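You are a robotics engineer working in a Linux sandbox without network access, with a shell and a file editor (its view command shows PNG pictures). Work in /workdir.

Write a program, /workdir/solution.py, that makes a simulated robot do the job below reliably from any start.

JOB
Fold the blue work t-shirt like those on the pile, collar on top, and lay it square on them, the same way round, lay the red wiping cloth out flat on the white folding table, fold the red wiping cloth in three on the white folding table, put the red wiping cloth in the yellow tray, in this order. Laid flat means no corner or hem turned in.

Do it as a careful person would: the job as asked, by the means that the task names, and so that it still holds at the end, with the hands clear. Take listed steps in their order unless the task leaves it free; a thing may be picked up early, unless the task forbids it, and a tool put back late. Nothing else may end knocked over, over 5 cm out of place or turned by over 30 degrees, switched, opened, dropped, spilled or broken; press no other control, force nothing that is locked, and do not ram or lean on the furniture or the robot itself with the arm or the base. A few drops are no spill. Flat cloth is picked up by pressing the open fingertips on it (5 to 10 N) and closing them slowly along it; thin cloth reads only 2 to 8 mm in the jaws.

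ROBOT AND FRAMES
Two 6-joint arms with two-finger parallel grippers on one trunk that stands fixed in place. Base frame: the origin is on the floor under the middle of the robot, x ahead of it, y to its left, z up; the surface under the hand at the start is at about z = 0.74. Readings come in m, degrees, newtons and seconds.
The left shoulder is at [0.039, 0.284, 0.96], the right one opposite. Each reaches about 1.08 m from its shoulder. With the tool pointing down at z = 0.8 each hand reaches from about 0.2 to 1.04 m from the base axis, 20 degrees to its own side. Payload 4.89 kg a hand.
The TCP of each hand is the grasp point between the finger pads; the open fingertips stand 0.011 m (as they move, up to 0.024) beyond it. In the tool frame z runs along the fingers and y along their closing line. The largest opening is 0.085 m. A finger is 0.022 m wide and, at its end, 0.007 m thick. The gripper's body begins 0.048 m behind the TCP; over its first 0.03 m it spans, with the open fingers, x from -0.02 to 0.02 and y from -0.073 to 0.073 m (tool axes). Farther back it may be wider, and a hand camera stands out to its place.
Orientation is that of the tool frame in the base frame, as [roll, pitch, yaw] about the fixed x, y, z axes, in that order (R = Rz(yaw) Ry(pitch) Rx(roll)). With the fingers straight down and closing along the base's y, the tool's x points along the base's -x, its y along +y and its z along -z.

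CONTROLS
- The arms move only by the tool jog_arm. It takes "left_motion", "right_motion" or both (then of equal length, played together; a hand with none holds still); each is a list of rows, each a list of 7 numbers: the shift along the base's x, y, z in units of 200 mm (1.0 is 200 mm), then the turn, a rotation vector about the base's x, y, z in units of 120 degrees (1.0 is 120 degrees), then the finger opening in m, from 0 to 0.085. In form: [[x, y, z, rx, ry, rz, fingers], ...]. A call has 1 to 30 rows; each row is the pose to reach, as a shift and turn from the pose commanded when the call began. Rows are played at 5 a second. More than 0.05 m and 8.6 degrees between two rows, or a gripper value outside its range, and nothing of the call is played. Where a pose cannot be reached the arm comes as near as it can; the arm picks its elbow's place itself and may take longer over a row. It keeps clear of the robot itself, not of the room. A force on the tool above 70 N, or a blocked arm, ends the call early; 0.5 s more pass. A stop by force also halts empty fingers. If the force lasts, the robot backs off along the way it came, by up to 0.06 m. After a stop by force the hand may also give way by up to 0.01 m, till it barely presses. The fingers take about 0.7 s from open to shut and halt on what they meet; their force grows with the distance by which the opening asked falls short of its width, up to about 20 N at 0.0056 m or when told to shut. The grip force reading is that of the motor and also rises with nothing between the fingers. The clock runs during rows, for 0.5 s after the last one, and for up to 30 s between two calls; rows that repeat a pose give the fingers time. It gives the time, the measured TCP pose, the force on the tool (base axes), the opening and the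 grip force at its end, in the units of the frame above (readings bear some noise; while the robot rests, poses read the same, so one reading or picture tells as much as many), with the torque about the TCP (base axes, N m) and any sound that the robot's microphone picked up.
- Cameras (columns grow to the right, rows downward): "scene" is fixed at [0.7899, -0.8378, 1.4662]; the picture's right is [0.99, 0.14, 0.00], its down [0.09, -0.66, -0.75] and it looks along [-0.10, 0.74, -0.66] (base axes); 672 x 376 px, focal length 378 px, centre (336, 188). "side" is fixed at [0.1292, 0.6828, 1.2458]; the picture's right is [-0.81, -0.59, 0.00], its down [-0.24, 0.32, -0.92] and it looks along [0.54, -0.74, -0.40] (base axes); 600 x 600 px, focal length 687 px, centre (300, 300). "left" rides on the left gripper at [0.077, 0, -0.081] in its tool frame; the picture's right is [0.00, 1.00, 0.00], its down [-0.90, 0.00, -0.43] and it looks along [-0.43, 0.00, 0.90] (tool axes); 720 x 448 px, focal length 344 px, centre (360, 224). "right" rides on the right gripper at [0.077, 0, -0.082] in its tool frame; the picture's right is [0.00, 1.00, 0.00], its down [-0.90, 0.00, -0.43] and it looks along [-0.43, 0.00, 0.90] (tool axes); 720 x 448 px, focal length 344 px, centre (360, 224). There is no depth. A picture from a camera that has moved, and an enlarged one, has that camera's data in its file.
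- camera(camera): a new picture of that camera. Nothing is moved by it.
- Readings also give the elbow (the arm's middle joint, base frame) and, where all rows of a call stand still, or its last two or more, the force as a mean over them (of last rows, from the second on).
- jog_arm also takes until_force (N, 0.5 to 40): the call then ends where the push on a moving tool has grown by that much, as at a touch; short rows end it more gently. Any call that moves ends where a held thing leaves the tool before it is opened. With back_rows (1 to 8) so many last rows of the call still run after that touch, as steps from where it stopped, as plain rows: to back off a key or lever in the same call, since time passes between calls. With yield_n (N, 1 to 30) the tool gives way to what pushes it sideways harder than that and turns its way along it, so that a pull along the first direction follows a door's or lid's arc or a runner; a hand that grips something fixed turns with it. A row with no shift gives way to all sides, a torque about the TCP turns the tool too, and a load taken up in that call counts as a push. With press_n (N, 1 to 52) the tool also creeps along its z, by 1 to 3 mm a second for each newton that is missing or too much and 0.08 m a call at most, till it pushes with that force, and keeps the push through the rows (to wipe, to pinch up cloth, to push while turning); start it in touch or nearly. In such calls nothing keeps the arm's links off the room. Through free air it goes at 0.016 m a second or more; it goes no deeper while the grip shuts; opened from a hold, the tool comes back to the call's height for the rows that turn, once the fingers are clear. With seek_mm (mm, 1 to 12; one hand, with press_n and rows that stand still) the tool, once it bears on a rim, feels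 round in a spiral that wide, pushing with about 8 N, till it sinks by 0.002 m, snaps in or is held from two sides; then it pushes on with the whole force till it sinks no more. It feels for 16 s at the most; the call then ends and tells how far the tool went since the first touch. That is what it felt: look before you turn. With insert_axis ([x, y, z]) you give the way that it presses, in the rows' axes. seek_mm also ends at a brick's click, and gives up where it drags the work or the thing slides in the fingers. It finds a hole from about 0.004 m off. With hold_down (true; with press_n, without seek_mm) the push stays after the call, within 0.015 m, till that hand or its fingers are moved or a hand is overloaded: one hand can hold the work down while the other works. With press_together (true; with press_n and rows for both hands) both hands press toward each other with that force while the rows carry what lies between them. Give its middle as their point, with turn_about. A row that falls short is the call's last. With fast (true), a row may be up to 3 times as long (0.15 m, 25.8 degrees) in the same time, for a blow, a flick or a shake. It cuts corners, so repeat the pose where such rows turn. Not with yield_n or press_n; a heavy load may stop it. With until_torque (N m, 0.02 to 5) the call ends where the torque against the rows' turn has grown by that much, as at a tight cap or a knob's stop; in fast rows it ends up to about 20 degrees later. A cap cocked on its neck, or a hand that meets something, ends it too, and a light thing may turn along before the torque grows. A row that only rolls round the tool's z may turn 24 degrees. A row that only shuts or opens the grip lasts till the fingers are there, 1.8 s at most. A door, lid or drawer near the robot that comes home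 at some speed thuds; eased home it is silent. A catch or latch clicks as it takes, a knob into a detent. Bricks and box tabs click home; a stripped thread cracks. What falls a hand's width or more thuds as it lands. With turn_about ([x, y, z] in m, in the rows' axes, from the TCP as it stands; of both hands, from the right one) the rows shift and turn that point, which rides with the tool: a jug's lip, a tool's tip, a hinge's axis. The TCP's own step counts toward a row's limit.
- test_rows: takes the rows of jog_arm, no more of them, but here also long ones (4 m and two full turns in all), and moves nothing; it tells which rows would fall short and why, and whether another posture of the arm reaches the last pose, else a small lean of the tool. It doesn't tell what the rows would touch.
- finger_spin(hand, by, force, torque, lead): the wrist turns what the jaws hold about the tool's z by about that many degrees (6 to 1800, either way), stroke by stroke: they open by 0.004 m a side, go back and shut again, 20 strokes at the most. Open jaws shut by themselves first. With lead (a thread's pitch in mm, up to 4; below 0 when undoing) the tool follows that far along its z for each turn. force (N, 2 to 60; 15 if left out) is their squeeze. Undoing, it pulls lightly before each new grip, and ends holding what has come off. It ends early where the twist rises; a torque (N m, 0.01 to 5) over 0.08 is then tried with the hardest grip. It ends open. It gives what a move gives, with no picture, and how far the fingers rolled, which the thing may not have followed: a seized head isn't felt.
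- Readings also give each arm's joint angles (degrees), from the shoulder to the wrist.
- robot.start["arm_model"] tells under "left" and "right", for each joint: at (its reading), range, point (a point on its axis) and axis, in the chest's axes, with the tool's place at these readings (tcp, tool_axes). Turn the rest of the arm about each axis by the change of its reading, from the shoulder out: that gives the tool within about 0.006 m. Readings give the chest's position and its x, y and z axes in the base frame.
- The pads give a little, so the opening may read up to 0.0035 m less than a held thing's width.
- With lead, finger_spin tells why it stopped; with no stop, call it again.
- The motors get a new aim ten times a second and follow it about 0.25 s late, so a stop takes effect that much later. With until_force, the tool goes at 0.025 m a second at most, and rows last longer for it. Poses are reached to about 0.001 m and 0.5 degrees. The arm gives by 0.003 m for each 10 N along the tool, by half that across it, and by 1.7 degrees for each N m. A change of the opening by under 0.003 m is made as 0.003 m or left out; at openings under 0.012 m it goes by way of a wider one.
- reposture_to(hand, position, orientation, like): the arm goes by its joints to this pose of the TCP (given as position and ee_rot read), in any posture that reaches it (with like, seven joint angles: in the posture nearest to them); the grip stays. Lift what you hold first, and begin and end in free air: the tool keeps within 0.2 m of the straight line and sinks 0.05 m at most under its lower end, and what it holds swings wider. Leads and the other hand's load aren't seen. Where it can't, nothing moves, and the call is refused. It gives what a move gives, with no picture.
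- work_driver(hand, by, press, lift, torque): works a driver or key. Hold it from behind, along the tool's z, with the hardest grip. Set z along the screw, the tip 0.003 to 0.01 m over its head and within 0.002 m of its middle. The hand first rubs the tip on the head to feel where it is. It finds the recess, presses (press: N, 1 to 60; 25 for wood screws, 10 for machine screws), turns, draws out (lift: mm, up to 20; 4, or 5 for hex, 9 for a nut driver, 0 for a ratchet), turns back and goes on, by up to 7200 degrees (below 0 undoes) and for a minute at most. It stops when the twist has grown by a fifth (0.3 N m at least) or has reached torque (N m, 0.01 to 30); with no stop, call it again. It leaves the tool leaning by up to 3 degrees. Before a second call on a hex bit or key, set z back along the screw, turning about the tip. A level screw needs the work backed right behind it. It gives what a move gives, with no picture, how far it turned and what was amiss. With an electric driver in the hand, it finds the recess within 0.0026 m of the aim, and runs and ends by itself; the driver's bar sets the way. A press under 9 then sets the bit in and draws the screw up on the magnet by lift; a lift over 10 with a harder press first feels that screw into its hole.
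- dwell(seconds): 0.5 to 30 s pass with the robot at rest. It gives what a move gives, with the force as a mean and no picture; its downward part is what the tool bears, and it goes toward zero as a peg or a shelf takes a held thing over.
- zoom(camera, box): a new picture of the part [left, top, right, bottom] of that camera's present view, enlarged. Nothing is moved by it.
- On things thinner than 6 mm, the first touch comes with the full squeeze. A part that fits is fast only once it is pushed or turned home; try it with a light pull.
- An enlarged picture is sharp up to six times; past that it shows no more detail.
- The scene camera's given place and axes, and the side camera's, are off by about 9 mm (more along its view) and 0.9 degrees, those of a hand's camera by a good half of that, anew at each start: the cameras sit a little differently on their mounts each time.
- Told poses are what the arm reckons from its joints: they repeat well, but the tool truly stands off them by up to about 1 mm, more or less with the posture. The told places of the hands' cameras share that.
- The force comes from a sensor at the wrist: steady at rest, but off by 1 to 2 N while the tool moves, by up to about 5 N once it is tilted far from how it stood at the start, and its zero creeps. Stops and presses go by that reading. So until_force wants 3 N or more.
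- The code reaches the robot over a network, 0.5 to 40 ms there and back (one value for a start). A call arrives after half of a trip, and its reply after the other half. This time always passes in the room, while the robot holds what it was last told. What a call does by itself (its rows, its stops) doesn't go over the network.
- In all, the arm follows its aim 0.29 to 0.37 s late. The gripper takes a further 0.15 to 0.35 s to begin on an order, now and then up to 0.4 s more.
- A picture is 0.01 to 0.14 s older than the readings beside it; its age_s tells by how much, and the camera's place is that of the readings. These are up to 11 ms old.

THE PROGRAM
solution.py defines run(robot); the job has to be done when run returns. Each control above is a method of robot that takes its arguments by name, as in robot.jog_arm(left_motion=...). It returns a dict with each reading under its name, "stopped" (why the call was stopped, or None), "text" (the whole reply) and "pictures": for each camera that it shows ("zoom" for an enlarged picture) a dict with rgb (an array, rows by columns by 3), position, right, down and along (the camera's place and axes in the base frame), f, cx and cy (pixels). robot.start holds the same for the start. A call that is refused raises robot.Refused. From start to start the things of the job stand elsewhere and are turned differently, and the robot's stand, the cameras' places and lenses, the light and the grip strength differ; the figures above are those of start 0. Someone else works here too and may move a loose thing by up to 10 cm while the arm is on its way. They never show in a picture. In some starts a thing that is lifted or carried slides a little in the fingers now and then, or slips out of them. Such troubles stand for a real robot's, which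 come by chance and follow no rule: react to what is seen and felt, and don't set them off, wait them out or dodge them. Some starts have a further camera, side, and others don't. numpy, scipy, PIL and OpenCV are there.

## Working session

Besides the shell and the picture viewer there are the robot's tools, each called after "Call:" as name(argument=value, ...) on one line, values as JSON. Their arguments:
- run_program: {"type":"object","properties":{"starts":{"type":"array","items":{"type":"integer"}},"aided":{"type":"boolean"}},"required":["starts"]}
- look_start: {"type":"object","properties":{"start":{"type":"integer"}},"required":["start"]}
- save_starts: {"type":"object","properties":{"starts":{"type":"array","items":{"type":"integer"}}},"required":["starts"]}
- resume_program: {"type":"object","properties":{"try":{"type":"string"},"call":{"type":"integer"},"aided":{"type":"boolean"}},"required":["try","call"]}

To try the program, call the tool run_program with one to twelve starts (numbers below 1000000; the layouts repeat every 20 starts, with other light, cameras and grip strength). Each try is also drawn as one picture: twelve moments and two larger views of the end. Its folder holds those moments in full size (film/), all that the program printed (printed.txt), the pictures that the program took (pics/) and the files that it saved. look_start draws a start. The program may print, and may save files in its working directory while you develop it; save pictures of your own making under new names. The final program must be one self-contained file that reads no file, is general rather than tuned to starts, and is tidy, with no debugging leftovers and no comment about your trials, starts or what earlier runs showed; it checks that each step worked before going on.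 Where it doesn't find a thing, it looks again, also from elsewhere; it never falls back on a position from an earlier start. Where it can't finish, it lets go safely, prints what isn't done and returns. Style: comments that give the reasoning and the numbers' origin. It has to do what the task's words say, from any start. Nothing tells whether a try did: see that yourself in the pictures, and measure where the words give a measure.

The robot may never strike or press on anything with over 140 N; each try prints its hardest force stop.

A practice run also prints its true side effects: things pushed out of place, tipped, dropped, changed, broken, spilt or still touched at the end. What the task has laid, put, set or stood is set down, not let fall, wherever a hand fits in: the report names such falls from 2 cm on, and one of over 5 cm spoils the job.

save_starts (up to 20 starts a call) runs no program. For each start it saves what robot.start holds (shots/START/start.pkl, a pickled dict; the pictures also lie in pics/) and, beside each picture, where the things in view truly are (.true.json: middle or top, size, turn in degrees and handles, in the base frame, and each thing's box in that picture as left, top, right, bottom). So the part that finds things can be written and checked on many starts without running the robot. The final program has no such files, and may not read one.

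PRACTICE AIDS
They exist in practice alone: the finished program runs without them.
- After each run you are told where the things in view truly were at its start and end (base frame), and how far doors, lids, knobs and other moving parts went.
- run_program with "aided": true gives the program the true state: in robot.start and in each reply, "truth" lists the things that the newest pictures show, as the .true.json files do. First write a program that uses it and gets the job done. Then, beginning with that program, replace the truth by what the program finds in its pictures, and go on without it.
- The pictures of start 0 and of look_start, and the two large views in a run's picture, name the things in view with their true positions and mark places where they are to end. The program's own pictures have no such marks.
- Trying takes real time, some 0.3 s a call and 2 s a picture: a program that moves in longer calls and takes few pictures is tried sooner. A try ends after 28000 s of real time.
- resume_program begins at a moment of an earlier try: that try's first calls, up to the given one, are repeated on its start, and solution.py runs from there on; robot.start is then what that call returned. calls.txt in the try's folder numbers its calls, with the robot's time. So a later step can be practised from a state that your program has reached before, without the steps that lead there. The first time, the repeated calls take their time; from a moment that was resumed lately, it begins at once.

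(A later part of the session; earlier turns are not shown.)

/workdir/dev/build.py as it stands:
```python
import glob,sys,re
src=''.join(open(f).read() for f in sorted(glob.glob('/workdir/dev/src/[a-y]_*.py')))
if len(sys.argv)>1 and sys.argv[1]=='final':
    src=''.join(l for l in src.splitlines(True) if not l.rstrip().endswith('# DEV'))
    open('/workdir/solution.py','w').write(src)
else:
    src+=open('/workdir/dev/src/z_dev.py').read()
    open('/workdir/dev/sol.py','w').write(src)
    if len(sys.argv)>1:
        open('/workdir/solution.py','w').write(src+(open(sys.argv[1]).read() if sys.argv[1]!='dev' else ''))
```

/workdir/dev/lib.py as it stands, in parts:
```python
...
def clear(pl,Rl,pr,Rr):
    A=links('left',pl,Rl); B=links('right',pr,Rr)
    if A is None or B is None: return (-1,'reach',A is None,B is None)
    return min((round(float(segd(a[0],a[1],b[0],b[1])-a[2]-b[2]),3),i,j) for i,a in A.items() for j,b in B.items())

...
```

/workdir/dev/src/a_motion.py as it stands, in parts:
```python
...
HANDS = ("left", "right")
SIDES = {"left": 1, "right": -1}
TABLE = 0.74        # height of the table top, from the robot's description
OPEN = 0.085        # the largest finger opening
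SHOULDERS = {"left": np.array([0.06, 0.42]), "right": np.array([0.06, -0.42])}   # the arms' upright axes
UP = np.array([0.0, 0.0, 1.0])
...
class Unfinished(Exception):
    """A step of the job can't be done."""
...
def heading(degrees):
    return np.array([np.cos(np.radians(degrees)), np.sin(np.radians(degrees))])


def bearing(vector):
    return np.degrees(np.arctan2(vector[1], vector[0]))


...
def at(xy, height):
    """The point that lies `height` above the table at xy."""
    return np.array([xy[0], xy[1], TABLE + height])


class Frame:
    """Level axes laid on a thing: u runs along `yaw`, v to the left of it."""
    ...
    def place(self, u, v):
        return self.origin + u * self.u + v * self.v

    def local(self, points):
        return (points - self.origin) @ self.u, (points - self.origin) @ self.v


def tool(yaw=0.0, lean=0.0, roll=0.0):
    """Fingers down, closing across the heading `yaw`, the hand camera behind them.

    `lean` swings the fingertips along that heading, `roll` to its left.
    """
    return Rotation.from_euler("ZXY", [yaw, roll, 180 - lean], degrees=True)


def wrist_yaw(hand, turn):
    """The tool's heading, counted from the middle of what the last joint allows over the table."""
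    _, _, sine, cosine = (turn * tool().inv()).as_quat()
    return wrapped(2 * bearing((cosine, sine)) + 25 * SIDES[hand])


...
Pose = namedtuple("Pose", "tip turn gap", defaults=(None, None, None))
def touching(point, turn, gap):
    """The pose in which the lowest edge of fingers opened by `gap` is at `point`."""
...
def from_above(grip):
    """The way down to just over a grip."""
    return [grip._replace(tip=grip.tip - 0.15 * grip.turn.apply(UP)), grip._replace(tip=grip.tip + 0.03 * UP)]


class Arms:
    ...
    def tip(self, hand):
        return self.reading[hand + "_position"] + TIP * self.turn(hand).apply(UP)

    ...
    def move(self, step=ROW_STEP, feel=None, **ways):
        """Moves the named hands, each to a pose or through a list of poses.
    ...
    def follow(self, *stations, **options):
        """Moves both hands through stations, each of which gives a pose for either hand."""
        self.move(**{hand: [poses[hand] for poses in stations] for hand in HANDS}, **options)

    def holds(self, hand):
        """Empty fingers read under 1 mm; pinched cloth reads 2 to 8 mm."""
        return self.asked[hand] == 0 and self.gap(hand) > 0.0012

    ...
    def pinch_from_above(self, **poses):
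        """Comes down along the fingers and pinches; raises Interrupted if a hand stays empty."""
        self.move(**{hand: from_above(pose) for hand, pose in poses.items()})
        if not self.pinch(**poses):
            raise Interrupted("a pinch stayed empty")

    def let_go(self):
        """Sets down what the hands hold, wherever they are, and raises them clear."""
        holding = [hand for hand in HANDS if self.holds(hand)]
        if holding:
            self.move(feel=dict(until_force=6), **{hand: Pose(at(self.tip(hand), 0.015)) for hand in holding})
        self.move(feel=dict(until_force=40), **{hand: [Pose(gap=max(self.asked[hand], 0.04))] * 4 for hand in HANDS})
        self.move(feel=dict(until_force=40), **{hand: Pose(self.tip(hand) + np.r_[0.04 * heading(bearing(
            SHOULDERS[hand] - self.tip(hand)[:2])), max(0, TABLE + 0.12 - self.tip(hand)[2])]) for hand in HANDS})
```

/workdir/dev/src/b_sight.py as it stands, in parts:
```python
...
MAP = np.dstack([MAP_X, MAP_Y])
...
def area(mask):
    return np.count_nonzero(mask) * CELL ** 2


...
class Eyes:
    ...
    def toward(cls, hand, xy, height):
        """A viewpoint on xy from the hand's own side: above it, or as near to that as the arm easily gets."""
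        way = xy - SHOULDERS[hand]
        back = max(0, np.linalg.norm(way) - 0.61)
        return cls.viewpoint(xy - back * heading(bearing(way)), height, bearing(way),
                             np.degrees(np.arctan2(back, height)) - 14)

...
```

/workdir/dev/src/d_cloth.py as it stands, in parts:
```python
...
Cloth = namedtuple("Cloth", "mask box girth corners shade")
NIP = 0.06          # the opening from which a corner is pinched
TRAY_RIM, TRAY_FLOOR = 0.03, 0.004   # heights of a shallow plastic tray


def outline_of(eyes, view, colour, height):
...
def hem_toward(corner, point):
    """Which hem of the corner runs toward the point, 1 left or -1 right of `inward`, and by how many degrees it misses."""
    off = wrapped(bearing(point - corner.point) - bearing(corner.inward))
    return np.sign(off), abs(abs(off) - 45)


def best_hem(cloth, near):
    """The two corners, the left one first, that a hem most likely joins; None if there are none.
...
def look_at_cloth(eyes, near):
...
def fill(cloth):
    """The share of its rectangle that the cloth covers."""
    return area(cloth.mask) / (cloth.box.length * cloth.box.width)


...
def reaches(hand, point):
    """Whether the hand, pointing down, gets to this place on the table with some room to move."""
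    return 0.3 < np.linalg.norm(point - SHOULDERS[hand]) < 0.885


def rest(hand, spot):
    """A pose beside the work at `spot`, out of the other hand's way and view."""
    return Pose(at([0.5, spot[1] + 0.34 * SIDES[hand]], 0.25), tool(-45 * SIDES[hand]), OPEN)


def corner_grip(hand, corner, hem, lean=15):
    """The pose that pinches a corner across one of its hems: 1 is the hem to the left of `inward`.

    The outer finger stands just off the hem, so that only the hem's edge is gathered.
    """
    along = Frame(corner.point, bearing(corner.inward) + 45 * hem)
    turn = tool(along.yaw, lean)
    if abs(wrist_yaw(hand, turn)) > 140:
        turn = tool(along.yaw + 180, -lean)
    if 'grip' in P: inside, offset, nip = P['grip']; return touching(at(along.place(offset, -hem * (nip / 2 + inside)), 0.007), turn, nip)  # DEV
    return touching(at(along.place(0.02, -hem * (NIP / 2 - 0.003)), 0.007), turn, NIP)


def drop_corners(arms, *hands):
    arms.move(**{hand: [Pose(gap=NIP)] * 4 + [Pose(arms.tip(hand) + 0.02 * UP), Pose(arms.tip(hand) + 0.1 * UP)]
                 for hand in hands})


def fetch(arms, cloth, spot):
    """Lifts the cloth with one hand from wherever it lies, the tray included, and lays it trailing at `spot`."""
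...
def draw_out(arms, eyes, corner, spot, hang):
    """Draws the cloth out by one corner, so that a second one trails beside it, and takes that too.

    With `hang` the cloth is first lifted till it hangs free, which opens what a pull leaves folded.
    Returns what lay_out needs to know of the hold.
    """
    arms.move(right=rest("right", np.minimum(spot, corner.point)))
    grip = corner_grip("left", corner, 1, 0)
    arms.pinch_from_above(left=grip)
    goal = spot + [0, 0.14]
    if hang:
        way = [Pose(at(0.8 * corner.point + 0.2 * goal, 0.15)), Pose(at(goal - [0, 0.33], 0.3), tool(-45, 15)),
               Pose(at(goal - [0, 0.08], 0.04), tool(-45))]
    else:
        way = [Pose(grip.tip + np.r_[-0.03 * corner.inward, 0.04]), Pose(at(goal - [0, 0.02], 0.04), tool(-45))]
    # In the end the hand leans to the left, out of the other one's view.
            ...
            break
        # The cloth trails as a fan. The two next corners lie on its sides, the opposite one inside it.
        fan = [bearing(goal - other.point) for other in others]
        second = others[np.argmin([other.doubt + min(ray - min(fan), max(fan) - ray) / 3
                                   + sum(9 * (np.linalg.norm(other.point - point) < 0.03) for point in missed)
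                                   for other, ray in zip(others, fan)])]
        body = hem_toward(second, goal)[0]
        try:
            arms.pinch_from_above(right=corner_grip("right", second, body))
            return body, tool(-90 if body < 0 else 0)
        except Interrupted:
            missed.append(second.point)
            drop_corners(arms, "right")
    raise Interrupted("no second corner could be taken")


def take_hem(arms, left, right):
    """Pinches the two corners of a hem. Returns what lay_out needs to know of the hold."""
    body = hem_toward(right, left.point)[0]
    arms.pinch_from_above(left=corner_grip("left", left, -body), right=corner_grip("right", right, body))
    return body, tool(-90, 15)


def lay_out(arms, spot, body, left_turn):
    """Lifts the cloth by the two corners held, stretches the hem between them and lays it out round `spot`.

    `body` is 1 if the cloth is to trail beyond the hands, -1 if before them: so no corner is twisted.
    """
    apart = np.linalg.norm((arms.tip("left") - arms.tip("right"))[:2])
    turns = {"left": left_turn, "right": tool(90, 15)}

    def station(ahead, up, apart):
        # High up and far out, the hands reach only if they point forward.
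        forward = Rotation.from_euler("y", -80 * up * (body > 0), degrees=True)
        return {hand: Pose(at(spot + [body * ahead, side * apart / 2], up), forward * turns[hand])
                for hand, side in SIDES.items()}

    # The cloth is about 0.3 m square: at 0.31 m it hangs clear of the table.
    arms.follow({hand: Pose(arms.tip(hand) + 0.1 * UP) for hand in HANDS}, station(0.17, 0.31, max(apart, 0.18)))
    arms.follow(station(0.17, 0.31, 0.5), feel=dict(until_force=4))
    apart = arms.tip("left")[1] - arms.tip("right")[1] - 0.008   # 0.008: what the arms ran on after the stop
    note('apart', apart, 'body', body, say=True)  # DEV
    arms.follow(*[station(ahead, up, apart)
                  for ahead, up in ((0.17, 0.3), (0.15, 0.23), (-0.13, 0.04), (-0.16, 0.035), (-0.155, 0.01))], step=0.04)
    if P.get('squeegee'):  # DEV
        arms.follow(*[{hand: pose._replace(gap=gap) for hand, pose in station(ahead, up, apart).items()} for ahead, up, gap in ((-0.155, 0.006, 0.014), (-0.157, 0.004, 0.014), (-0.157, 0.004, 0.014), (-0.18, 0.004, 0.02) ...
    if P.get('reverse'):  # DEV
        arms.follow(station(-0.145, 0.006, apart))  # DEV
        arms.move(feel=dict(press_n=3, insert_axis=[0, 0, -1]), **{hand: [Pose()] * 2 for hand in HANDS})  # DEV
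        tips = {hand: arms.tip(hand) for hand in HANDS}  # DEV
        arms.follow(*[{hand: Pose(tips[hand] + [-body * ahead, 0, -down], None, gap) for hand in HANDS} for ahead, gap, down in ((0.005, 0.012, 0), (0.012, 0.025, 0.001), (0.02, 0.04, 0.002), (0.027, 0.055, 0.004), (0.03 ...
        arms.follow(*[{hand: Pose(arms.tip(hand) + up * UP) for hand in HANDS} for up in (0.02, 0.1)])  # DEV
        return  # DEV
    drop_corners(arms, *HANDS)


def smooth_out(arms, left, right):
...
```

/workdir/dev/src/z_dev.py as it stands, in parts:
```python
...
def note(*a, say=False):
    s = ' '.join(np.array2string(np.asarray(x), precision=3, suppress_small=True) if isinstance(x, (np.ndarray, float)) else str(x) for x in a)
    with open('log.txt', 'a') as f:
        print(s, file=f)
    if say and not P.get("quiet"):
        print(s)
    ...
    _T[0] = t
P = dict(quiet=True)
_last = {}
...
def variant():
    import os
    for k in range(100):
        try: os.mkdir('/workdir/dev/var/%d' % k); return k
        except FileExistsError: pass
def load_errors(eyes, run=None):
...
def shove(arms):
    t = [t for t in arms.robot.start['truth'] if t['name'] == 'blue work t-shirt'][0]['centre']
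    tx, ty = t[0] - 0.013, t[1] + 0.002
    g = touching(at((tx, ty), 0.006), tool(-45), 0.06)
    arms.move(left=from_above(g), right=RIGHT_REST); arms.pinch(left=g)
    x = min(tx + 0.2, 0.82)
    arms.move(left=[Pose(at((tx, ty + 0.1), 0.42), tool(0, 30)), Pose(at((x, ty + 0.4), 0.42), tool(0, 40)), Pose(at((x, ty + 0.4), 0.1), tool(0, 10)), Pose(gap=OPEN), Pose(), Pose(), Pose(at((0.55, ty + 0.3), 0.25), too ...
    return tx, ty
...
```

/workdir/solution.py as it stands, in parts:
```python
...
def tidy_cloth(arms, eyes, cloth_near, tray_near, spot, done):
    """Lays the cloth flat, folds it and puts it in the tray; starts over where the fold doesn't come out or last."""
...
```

View /workdir/dev/m.png

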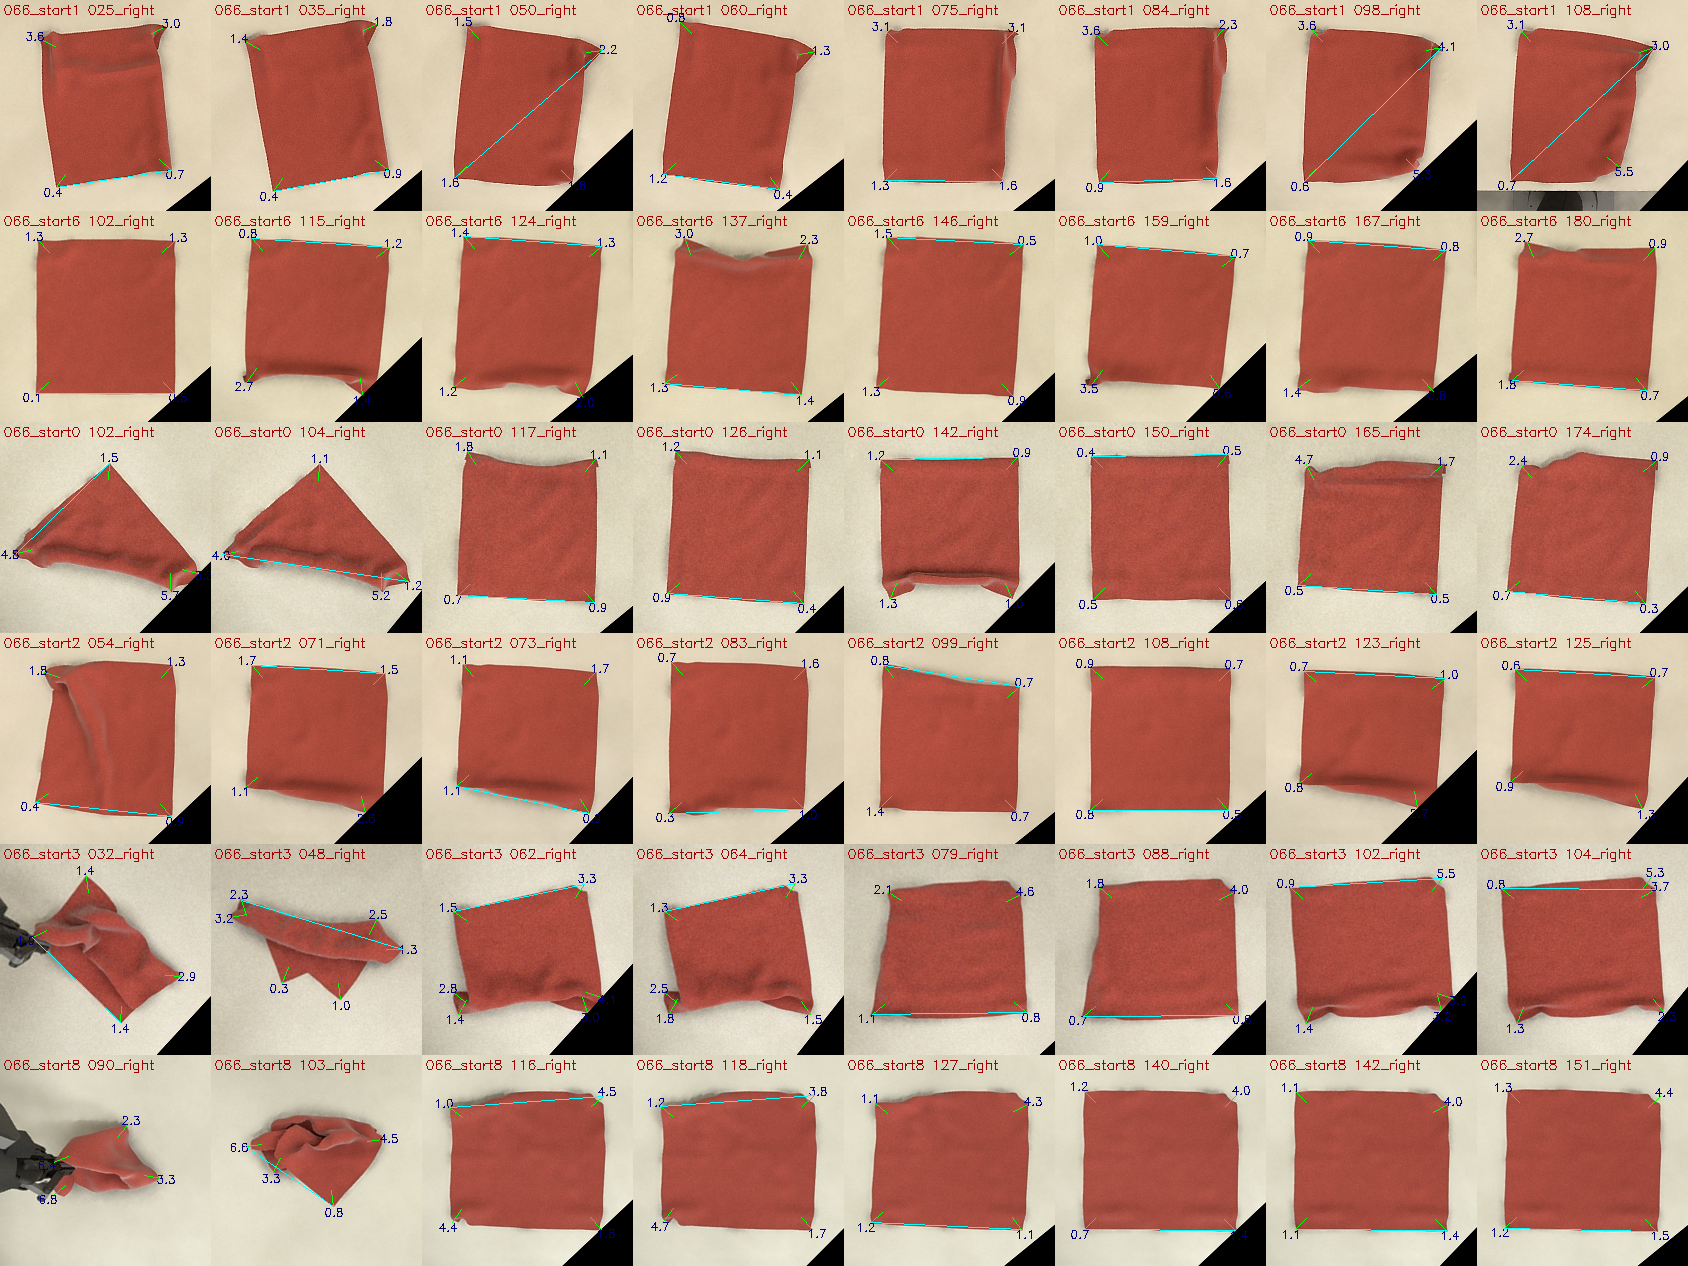

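```bash
cd /workdir; grep -c "left the tool" runs/0[4-6]*/log.txt | grep -v ":0" | tr '\n' ' '; echo; for f in runs/066_start{0,4,8} runs/064_start{0,11,12,2,8}; do echo == $f; grep -B1 "left the tool" $f/log.txt | grep -v "^trouble\|^--" | cut -c1-330; done | head -60
```

```text
runs/053_start15/log.txt:2 runs/059_start1/log.txt:1 runs/061_start32/log.txt:1 runs/064_start0/log.txt:2 runs/064_start11/log.txt:2 runs/064_start12/log.txt:5 runs/064_start2/log.txt:2 runs/064_start3/log.txt:1 runs/064_start8/log.txt:2 runs/066_start0/log.txt:2 runs/066_start4/log.txt:2 runs/066_start8/log.txt:4 
== runs/066_start0
 77.4 real   8 rows 11 l [0.758 0.15  1.048] err 0.003 F [0.7, -7.6, -1.1] gap 0.0022 r [ 0.758 -0.026  1.047] err 0.003 F [0.1, 8.2, -0.3] gap 0.0048   
 79.2 real   4 rows  4 l [0.758 0.185 1.048] err 0.127 F [1.8, -1.9, -0.5] gap 0.0022 r [ 0.757 -0.061  1.047] err 0.127 F [0.1, 1.4, 0.7] gap 0.0000 {'until_force': 4} stopped in row 1 (right hand): the held thing left the tool; the commanded pose is now the measured one ['stopped in row 1 (right hand): the held thing left the 
== runs/066_start4
232.2 real  10 rows 11 l [0.379 0.125 1.048] err 0.003 F [-0.6, 0.9, 0.1] gap 0.0029 r [ 0.379 -0.101  1.046] err 0.004 F [-0.4, -0.2, -0.9] gap 0.0029   
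233.9 real   5 rows  4 l [0.38  0.152 1.048] err 0.110 F [-0.5, -0.3, 0.6] gap 0.0000 r [ 0.379 -0.129  1.047] err 0.109 F [-0.1, -0.4, -0.9] gap 0.0029 {'until_force': 4} stopped in row 1 (left hand): the held thing left the tool; the commanded pose is now the measured one ['stopped in row 1 (left hand): the held thing left the
== runs/066_start8
 93.1 real  14 rows  3 l [0.537 0.078 0.743] err 0.001 F [-0.3, 0.5, 6.5] gap 0.0028 r [ 0.506 -0.076  0.743] err 0.002 F [0.3, -1.6, 6.9] gap 0.0020 {'press_n': 7, 'insert_axis': [0, 0, -1]}  
 94.3 real   3 rows 10 l [0.538 0.079 0.84 ] err 0.278 F [0.8, 0.4, -1.3] gap 0.0024 r [ 0.508 -0.076  0.84 ] err 0.298 F [0.6, -1.7, -0.9] gap 0.0008  stopped in row 4 (right hand): the held thing left the tool; the commanded pose is now the measured one ['stopped in row 4 (right hand): the held thing left the tool; the command
128.5 real  11 rows 13 l [0.379 0.088 1.046] err 0.005 F [1.2, -6.5, -1.4] gap 0.0028 r [ 0.378 -0.088  1.047] err 0.004 F [0.5, 5.9, 0.1] gap 0.0024   
130.8 real   6 rows  4 l [0.38  0.135 1.048] err 0.115 F [0.7, -0.3, -0.3] gap 0.0000 r [ 0.38  -0.135  1.047] err 0.115 F [0.5, -0.9, -0.2] gap 0.0024 {'until_force': 4} stopped in row 2 (left hand): the held thing left the tool; the commanded pose is now the measured one ['stopped in row 2 (left hand): the held thing left the 
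== runs/064_start0
265.7 real   8 rows 11 l [0.417 0.168 1.046] err 0.004 F [1.3, -0.1, -0.1] gap 0.0041 r [ 0.418 -0.044  1.046] err 0.004 F [1.0, 0.3, -0.7] gap 0.0030   ['stops so far: 1']
267.4 real   4 rows  4 l [0.418 0.198 1.048] err 0.114 F [1.1, 0.1, -0.2] gap 0.0000 r [ 0.417 -0.074  1.047] err 0.114 F [0.6, 0.9, -0.3] gap 0.0030 {'until_force': 4} stopped in row 1 (left hand): the held thing left the tool; the commanded pose is now the measured one ['stops so far: 1\nstopped in row 1 (left hand): the held 
== runs/064_start11
 38.3 real  12 rows 11 l [0.38  0.102 1.046] err 0.004 F [-0.2, -2.0, -1.3] gap 0.0135 r [ 0.379 -0.078  1.048] err 0.002 F [-0.7, 1.5, 0.7] gap 0.0033   
 39.8 real   6 rows  4 l [0.379 0.13  1.047] err 0.132 F [-0.9, -0.4, -1.2] gap 0.0125 r [ 0.38  -0.105  1.048] err 0.133 F [-0.9, 0.4, 1.0] gap 0.0000 {'until_force': 4} stopped in row 1 (right hand): the held thing left the tool; the commanded pose is now the measured one ['stopped in row 1 (right hand): the held thing left th
== runs/064_start12
apart 0.261 body 1.
174.2 real  12 rows 14 l [0.483 0.193 0.749] err 0.001 F [1.2, -0.3, 0.0] gap 0.0025 r [ 0.484 -0.068  0.751] err 0.001 F [0.1, 0.8, -0.1] gap 0.0000  stopped in row 14 (right hand): the held thing left the tool; the commanded pose is now the measured one ['stopped in row 14 (right hand): the held thing left the tool; the comman
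327.0 real  11 rows  3 l [0.774 0.192 0.743] err 0.003 F [1.2, -0.3, 8.2] gap 0.0093 r [ 0.778 -0.053  0.745] err 0.002 F [1.1, 1.3, 7.0] gap 0.0087 {'press_n': 7, 'insert_axis': [0, 0, -1]}  
330.5 real  12 rows 12 l [0.467 0.185 1.047] err 0.003 F [0.3, -0.9, 0.0] gap 0.0000 r [ 0.466 -0.06   1.046] err 0.004 F [0.2, 1.0, -0.5] gap 0.0028  stopped in row 12 (left hand): the held thing left the tool; the commanded pose is now the measured one ['stopped in row 12 (left hand): the held thing left the tool; the commande
331.1 real   2 rows  7 r [ 0.467 -0.06   1.042] err 0.287 F [-0.1, 1.1, 0.2] gap 0.0028 {'until_force': 6} stopped in row 1 (left hand): the held thing left the tool; the commanded pose is now the measured one ['stopped in row 1 (left hand): the held thing left the tool; the commanded pose is now the measured one']
== runs/064_start2
 93.2 real  11 rows  3 l [0.514 0.068 0.743] err 0.002 F [0.0, -1.6, 6.9] gap 0.0013 {'press_n': 7, 'insert_axis': [0, 0, -1]}  
 98.9 real  17 rows 25 l [0.549 0.153 0.777] err 0.004 F [1.8, 1.2, -1.4] gap 0.0000  stopped in row 25 (left hand): the held thing left the tool; the commanded pose is now the measured one ['stopped in row 25 (left hand): the held thing left the tool; the commanded pose is now the measured one']
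== runs/064_start8
 36.5 real  37 rows  3 l [ 0.489 -0.229  0.743] err 0.001 F [-1.2, 1.0, 7.4] gap 0.0060 {'press_n': 7, 'insert_axis': [0, 0, -1]}  
 38.0 real   4 rows 14 l [ 0.497 -0.118  0.779] err 0.263 F [0.2, 0.2, -0.3] gap 0.0000  stopped in row 5 (left hand): the held thing left the tool; the commanded pose is now the measured one ['stopped in row 5 (left hand): the held thing left the tool; the commanded pose is now the measured one']
```

```bash
cd /workdir; cp -r dev/src dev/src_bak3; rm -rf dev/var/*; python3 - <<'E'
p='dev/src/d_cloth.py'; s=open(p).read()
a=s.index("def corner_grip"); b=s.index("def drop_corners")
s=s[:a]+'''def corner_grip(hand, corner, hem, lean=15, inset=INSET):
    """The pose that pinches a corner across one of its hems: 1 is the hem to the left of `inward`.

    The outer finger stands just off the hem, so that only the hem's edge is gathered.
    """
    along = Frame(corner.point, bearing(corner.inward) + 45 * hem)
    turn = tool(along.yaw, lean)
    if abs(wrist_yaw(hand, turn)) > 140:
        turn = tool(along.yaw + 180, -lean)
    return touching(at(along.place(inset, -hem * (NIP / 2 - 0.003)), 0.007), turn, NIP)


'''+s[b:]
s=s.replace('''NIP = 0.06          # the opening from which a corner is pinched
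''','''NIP = 0.06          # the opening from which a corner is pinched
INSET = 0.04        # a grip this far along the hem leaves the corner's tip free, so it isn't creased
FULL_AREA = 0.0765  # the outline of the cloth, 0.295 by 0.26 m, when it is spread out
''')
s=s.replace('grip = corner_grip("left", corner, 1, 0)','grip = corner_grip("left", corner, 1, 0, P["inset"])')
s=s.replace('corner_grip("right", second, body))','corner_grip("right", second, body, 15, P["inset"]))')
a=s.index("def take_hem")
s=s[:a]+'''def take_hem(arms, left, right):
    """Pinches the two corners of a hem. Returns what lay_out needs to know of the hold."""
    body = hem_toward(right, left.point)[0]
    inset = np.clip((np.linalg.norm(left.point - right.point) - 0.16) / 2, 0.02, INSET)   # 0.16: room for both hands
    arms.pinch_from_above(left=corner_grip("left", left, -body, inset=inset),
                          right=corner_grip("right", right, body, inset=inset))
    return body, tool(-90, 15)


def lay_out(arms, spot, body, left_turn, slack):
    """Lifts the cloth by the two corners held and lays it out round `spot`.

    `body` is 1 if the cloth is to trail beyond the hands, -1 if before them. A hem that may be
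    `slack` is first drawn taut.
    """
    apart = max(np.linalg.norm((arms.tip("left") - arms.tip("right"))[:2]) + 0.003, 0.14)
    turns = {"left": left_turn, "right": tool(90, 15)}

    def station(ahead, up, apart, gap=None):
        # High up and far out, the hands reach only if they point forward.
        forward = Rotation.from_euler("y", -80 * up * (body > 0), degrees=True)
        return {hand: Pose(at(spot + [body * ahead, side * apart / 2], up), forward * turns[hand], gap)
                for hand, side in SIDES.items()}

    # The cloth is about 0.3 m square: at 0.31 m it hangs clear of the table.
    arms.follow({hand: Pose(arms.tip(hand) + 0.1 * UP) for hand in HANDS}, station(0.17, 0.31, apart))
    if slack and abs(arms.reading["left_wrist_force"][1] - arms.reading["right_wrist_force"][1]) < 5:
        arms.follow(station(0.17, 0.31, 0.4), step=0.004, feel=dict(until_force=3))
        apart = arms.tip("left")[1] - arms.tip("right")[1] - 0.006   # 0.006: what the arms ran on after the stop
    note('apart', apart, 'body', body, say=True)  # DEV
    arms.follow(*[station(ahead, up, apart)
                  for ahead, up in ((0.17, 0.3), (0.15, 0.23), (-0.13, 0.04), (-0.16, 0.035), (-0.155, 0.01))], step=0.04)
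    # Barely open and just over the table, the fingers wipe the pinched ridge out over the hem.
    arms.follow(*[station(ahead, up, apart, gap) for ahead, up, gap in (
        (-0.155, 0.006, 0.014), (-0.157, 0.004, 0.014), (-0.157, 0.004, 0.014), (-0.18, 0.004, 0.02),
        (-0.215, 0.003, 0.04))], step=0.01)
    drop_corners(arms, *HANDS)


def smooth_out(arms, eyes, cloth, yaw, spot):
    """Slides the cloth along a heading by fingertips on its leading hem: what is turned under behind rolls out."""
    frame = Frame(MAP[cloth.mask].mean(axis=0), yaw + (cloth.box.frame.yaw - yaw + 45) % 90 - 45)
    u, v = frame.local(MAP[cloth.mask])
    start = frame.place(min(u[abs(v - finger) < 0.005].max(initial=0) for finger in (0.04, -0.04)) - 0.02, 0)
    shift = 0.12 * frame.u   # a fold rolls out in twice its width
    hand, other = sorted(HANDS, key=lambda hand: np.linalg.norm(start + shift - SHOULDERS[hand]))
    turn = min((tool(frame.yaw + back) for back in (0, 180)), key=lambda turn: abs(wrist_yaw(hand, turn)))
    grip = touching(at(start, 0.006), turn, OPEN)
    arms.move(**{other: rest(other, spot), hand: [Pose()] * (hand == "left") + from_above(grip)})
    arms.move(step=0.025, **{hand: grip})
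    arms.move(feel=dict(press_n=4), **{hand: [Pose()] * 2})
    arms.move(step=0.02, feel=dict(press_n=4), **{hand: Pose(arms.tip(hand) + np.r_[shift, 0])})
    arms.move(**{hand: [Pose(arms.tip(hand) + up * UP) for up in (0.02, 0.1)] + [rest(hand, spot)] * (hand == "left")})
    return look_at_cloth(eyes, frame.origin + shift)


def openness(cloth):
    return area(cloth.mask) / FULL_AREA


def is_flat(cloth, least=0.975, doubt=2.4):
    """Whether the cloth shows its full area, with a clean corner in all four corners of its rectangle.

    A hem turned in takes 6 % of the area and more; the camera measures it to about 2 %.
    """
    box = cloth.box
    ends = [box.frame.place(u * box.length / 2, v * box.width / 2) for u in (1, -1) for v in (1, -1)]
    return openness(cloth) > least and fill(cloth) > 0.955 and all(
        any(corner.doubt < doubt and np.linalg.norm(corner.point - end) < 0.015 for corner in cloth.corners)
        for end in ends)


def flatten_cloth(arms, eyes, cloth, spot):
    """Works the cloth till it lies flat at `spot`, or as nearly so as it gets."""
    trailing, shares = 0, []
    for number in range(24):
        # Two lays, one from either end, have brought nothing: folds are caught in the grips, or creased.
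        stuck = len(shares) > 2 and shares[-1] < shares[-3] + 0.02
        folded = openness(cloth) < 0.7
        if stuck or folded and len(shares) > 1 and abs(shares[-1] - shares[-2]) < 0.01:
            stuck, shares = True, []
        # The hem that trailed in the last lay is the next to be taken, so that every corner gets its turn.
        pair = None if stuck and folded else best_hem(cloth, cloth.box.frame.origin + [0.14 * trailing, 0])
        corners = [corner for corner in cloth.corners[:3] if reaches("left", corner.point)]
        try:
            if pair or corners:
                trailing, turn = take_hem(arms, *pair) if pair else draw_out(arms, eyes, corners[0], spot, number > 0)
                # Trailing the other way, the cloth comes to lie on its other face, with the creases on top.
                flipped = bool(stuck and pair)
                if flipped: note('flip')  # DEV
                trailing *= -1 if flipped else 1
                lay_out(arms, spot, trailing, turn, slack=openness(cloth) < 0.9)
                arms.move(left=rest("left", spot))
                cloth = look_at_cloth(eyes, spot - [0.03 * trailing, 0])
                for yaws in ([90 - 90 * trailing] * (not flipped), [90, -90]):
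                    if openness(cloth) < 0.65:
                        break
                    for yaw in yaws:
                        note('smooth', say=True)  # DEV
                        cloth = smooth_out(arms, eyes, cloth, yaw, spot)
                    if is_flat(cloth, 0.975 if number < 12 else 0.965, 2.4 if number < 12 else 3):
                        return cloth
                shares.append(openness(cloth))
                continue
            fetch(arms, cloth, spot)
        except Interrupted as trouble:
            note('trouble', trouble, say=True)  # DEV
            arms.let_go()
            shares.append(openness(cloth))
        arms.move(left=rest("left", spot))
        cloth = look_at_cloth(eyes, spot)
    raise Unfinished("the wiping cloth doesn't lie flat")
'''
open(p,'w').write(s)
p='dev/src/b_sight.py'; s=open(p).read()
s=s.replace("np.degrees(np.arctan2(back, height)) - 14)","np.degrees(np.arctan2(back, height)) - 17)")
open(p,'w').write(s)
p='dev/src/a_motion.py'; s=open(p).read()
a=s.index("    def let_go")
s=s[:a]+'''    def let_go(self):
        """Sets down what the hands hold, wherever they are, and raises them clear."""
        def try_move(force, ways):
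            # A slip may be told of once more in the next call, which it ends.
            for _ in range(3 if ways else 0):
                with suppress(Interrupted):
                    return self.move(feel=dict(until_force=force), **ways)

        try_move(6, {hand: Pose(at(self.tip(hand), 0.015)) for hand in HANDS if self.holds(hand)})
        try_move(40, {hand: [Pose(gap=max(self.asked[hand], 0.04))] * 4 for hand in HANDS})
        try_move(40, {hand: Pose(self.tip(hand) + np.r_[0.04 * heading(bearing(SHOULDERS[hand] - self.tip(hand)[:2])),
                                                       max(0, TABLE + 0.12 - self.tip(hand)[2])]) for hand in HANDS})
'''
open(p,'w').write(s)
p='dev/src/z_dev.py'; s=open(p).read()
s=s.replace("P = dict(quiet=True)","P = dict(quiet=True, inset=0.03)")
open(p,'w').write(s)
E
cat > dev/e3.py <<'E'

@guarded
def run(arms, eyes):
    k = variant() % 2; note('variant', k); P['inset'] = (0.02, 0.035)[k]
    load_errors(eyes)
    tx,ty=shove(arms)
    spot = np.array([max(0.55,tx-0.067), np.clip(0,ty-0.15,ty+0.05)])
    done = set()
    tidy_cloth(arms, eyes, np.array([tx-0.12, ty-0.37]), np.array([tx+0.16, ty-0.53]), spot, done)
    print(len(done))
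E
python3 dev/build.py dev/e3.py; python3 -m pyflakes solution.py 2>/dev/null | head; python3 -c "import ast;ast.parse(open('/workdir/solution.py').read())"
```

```text
(no output)
```

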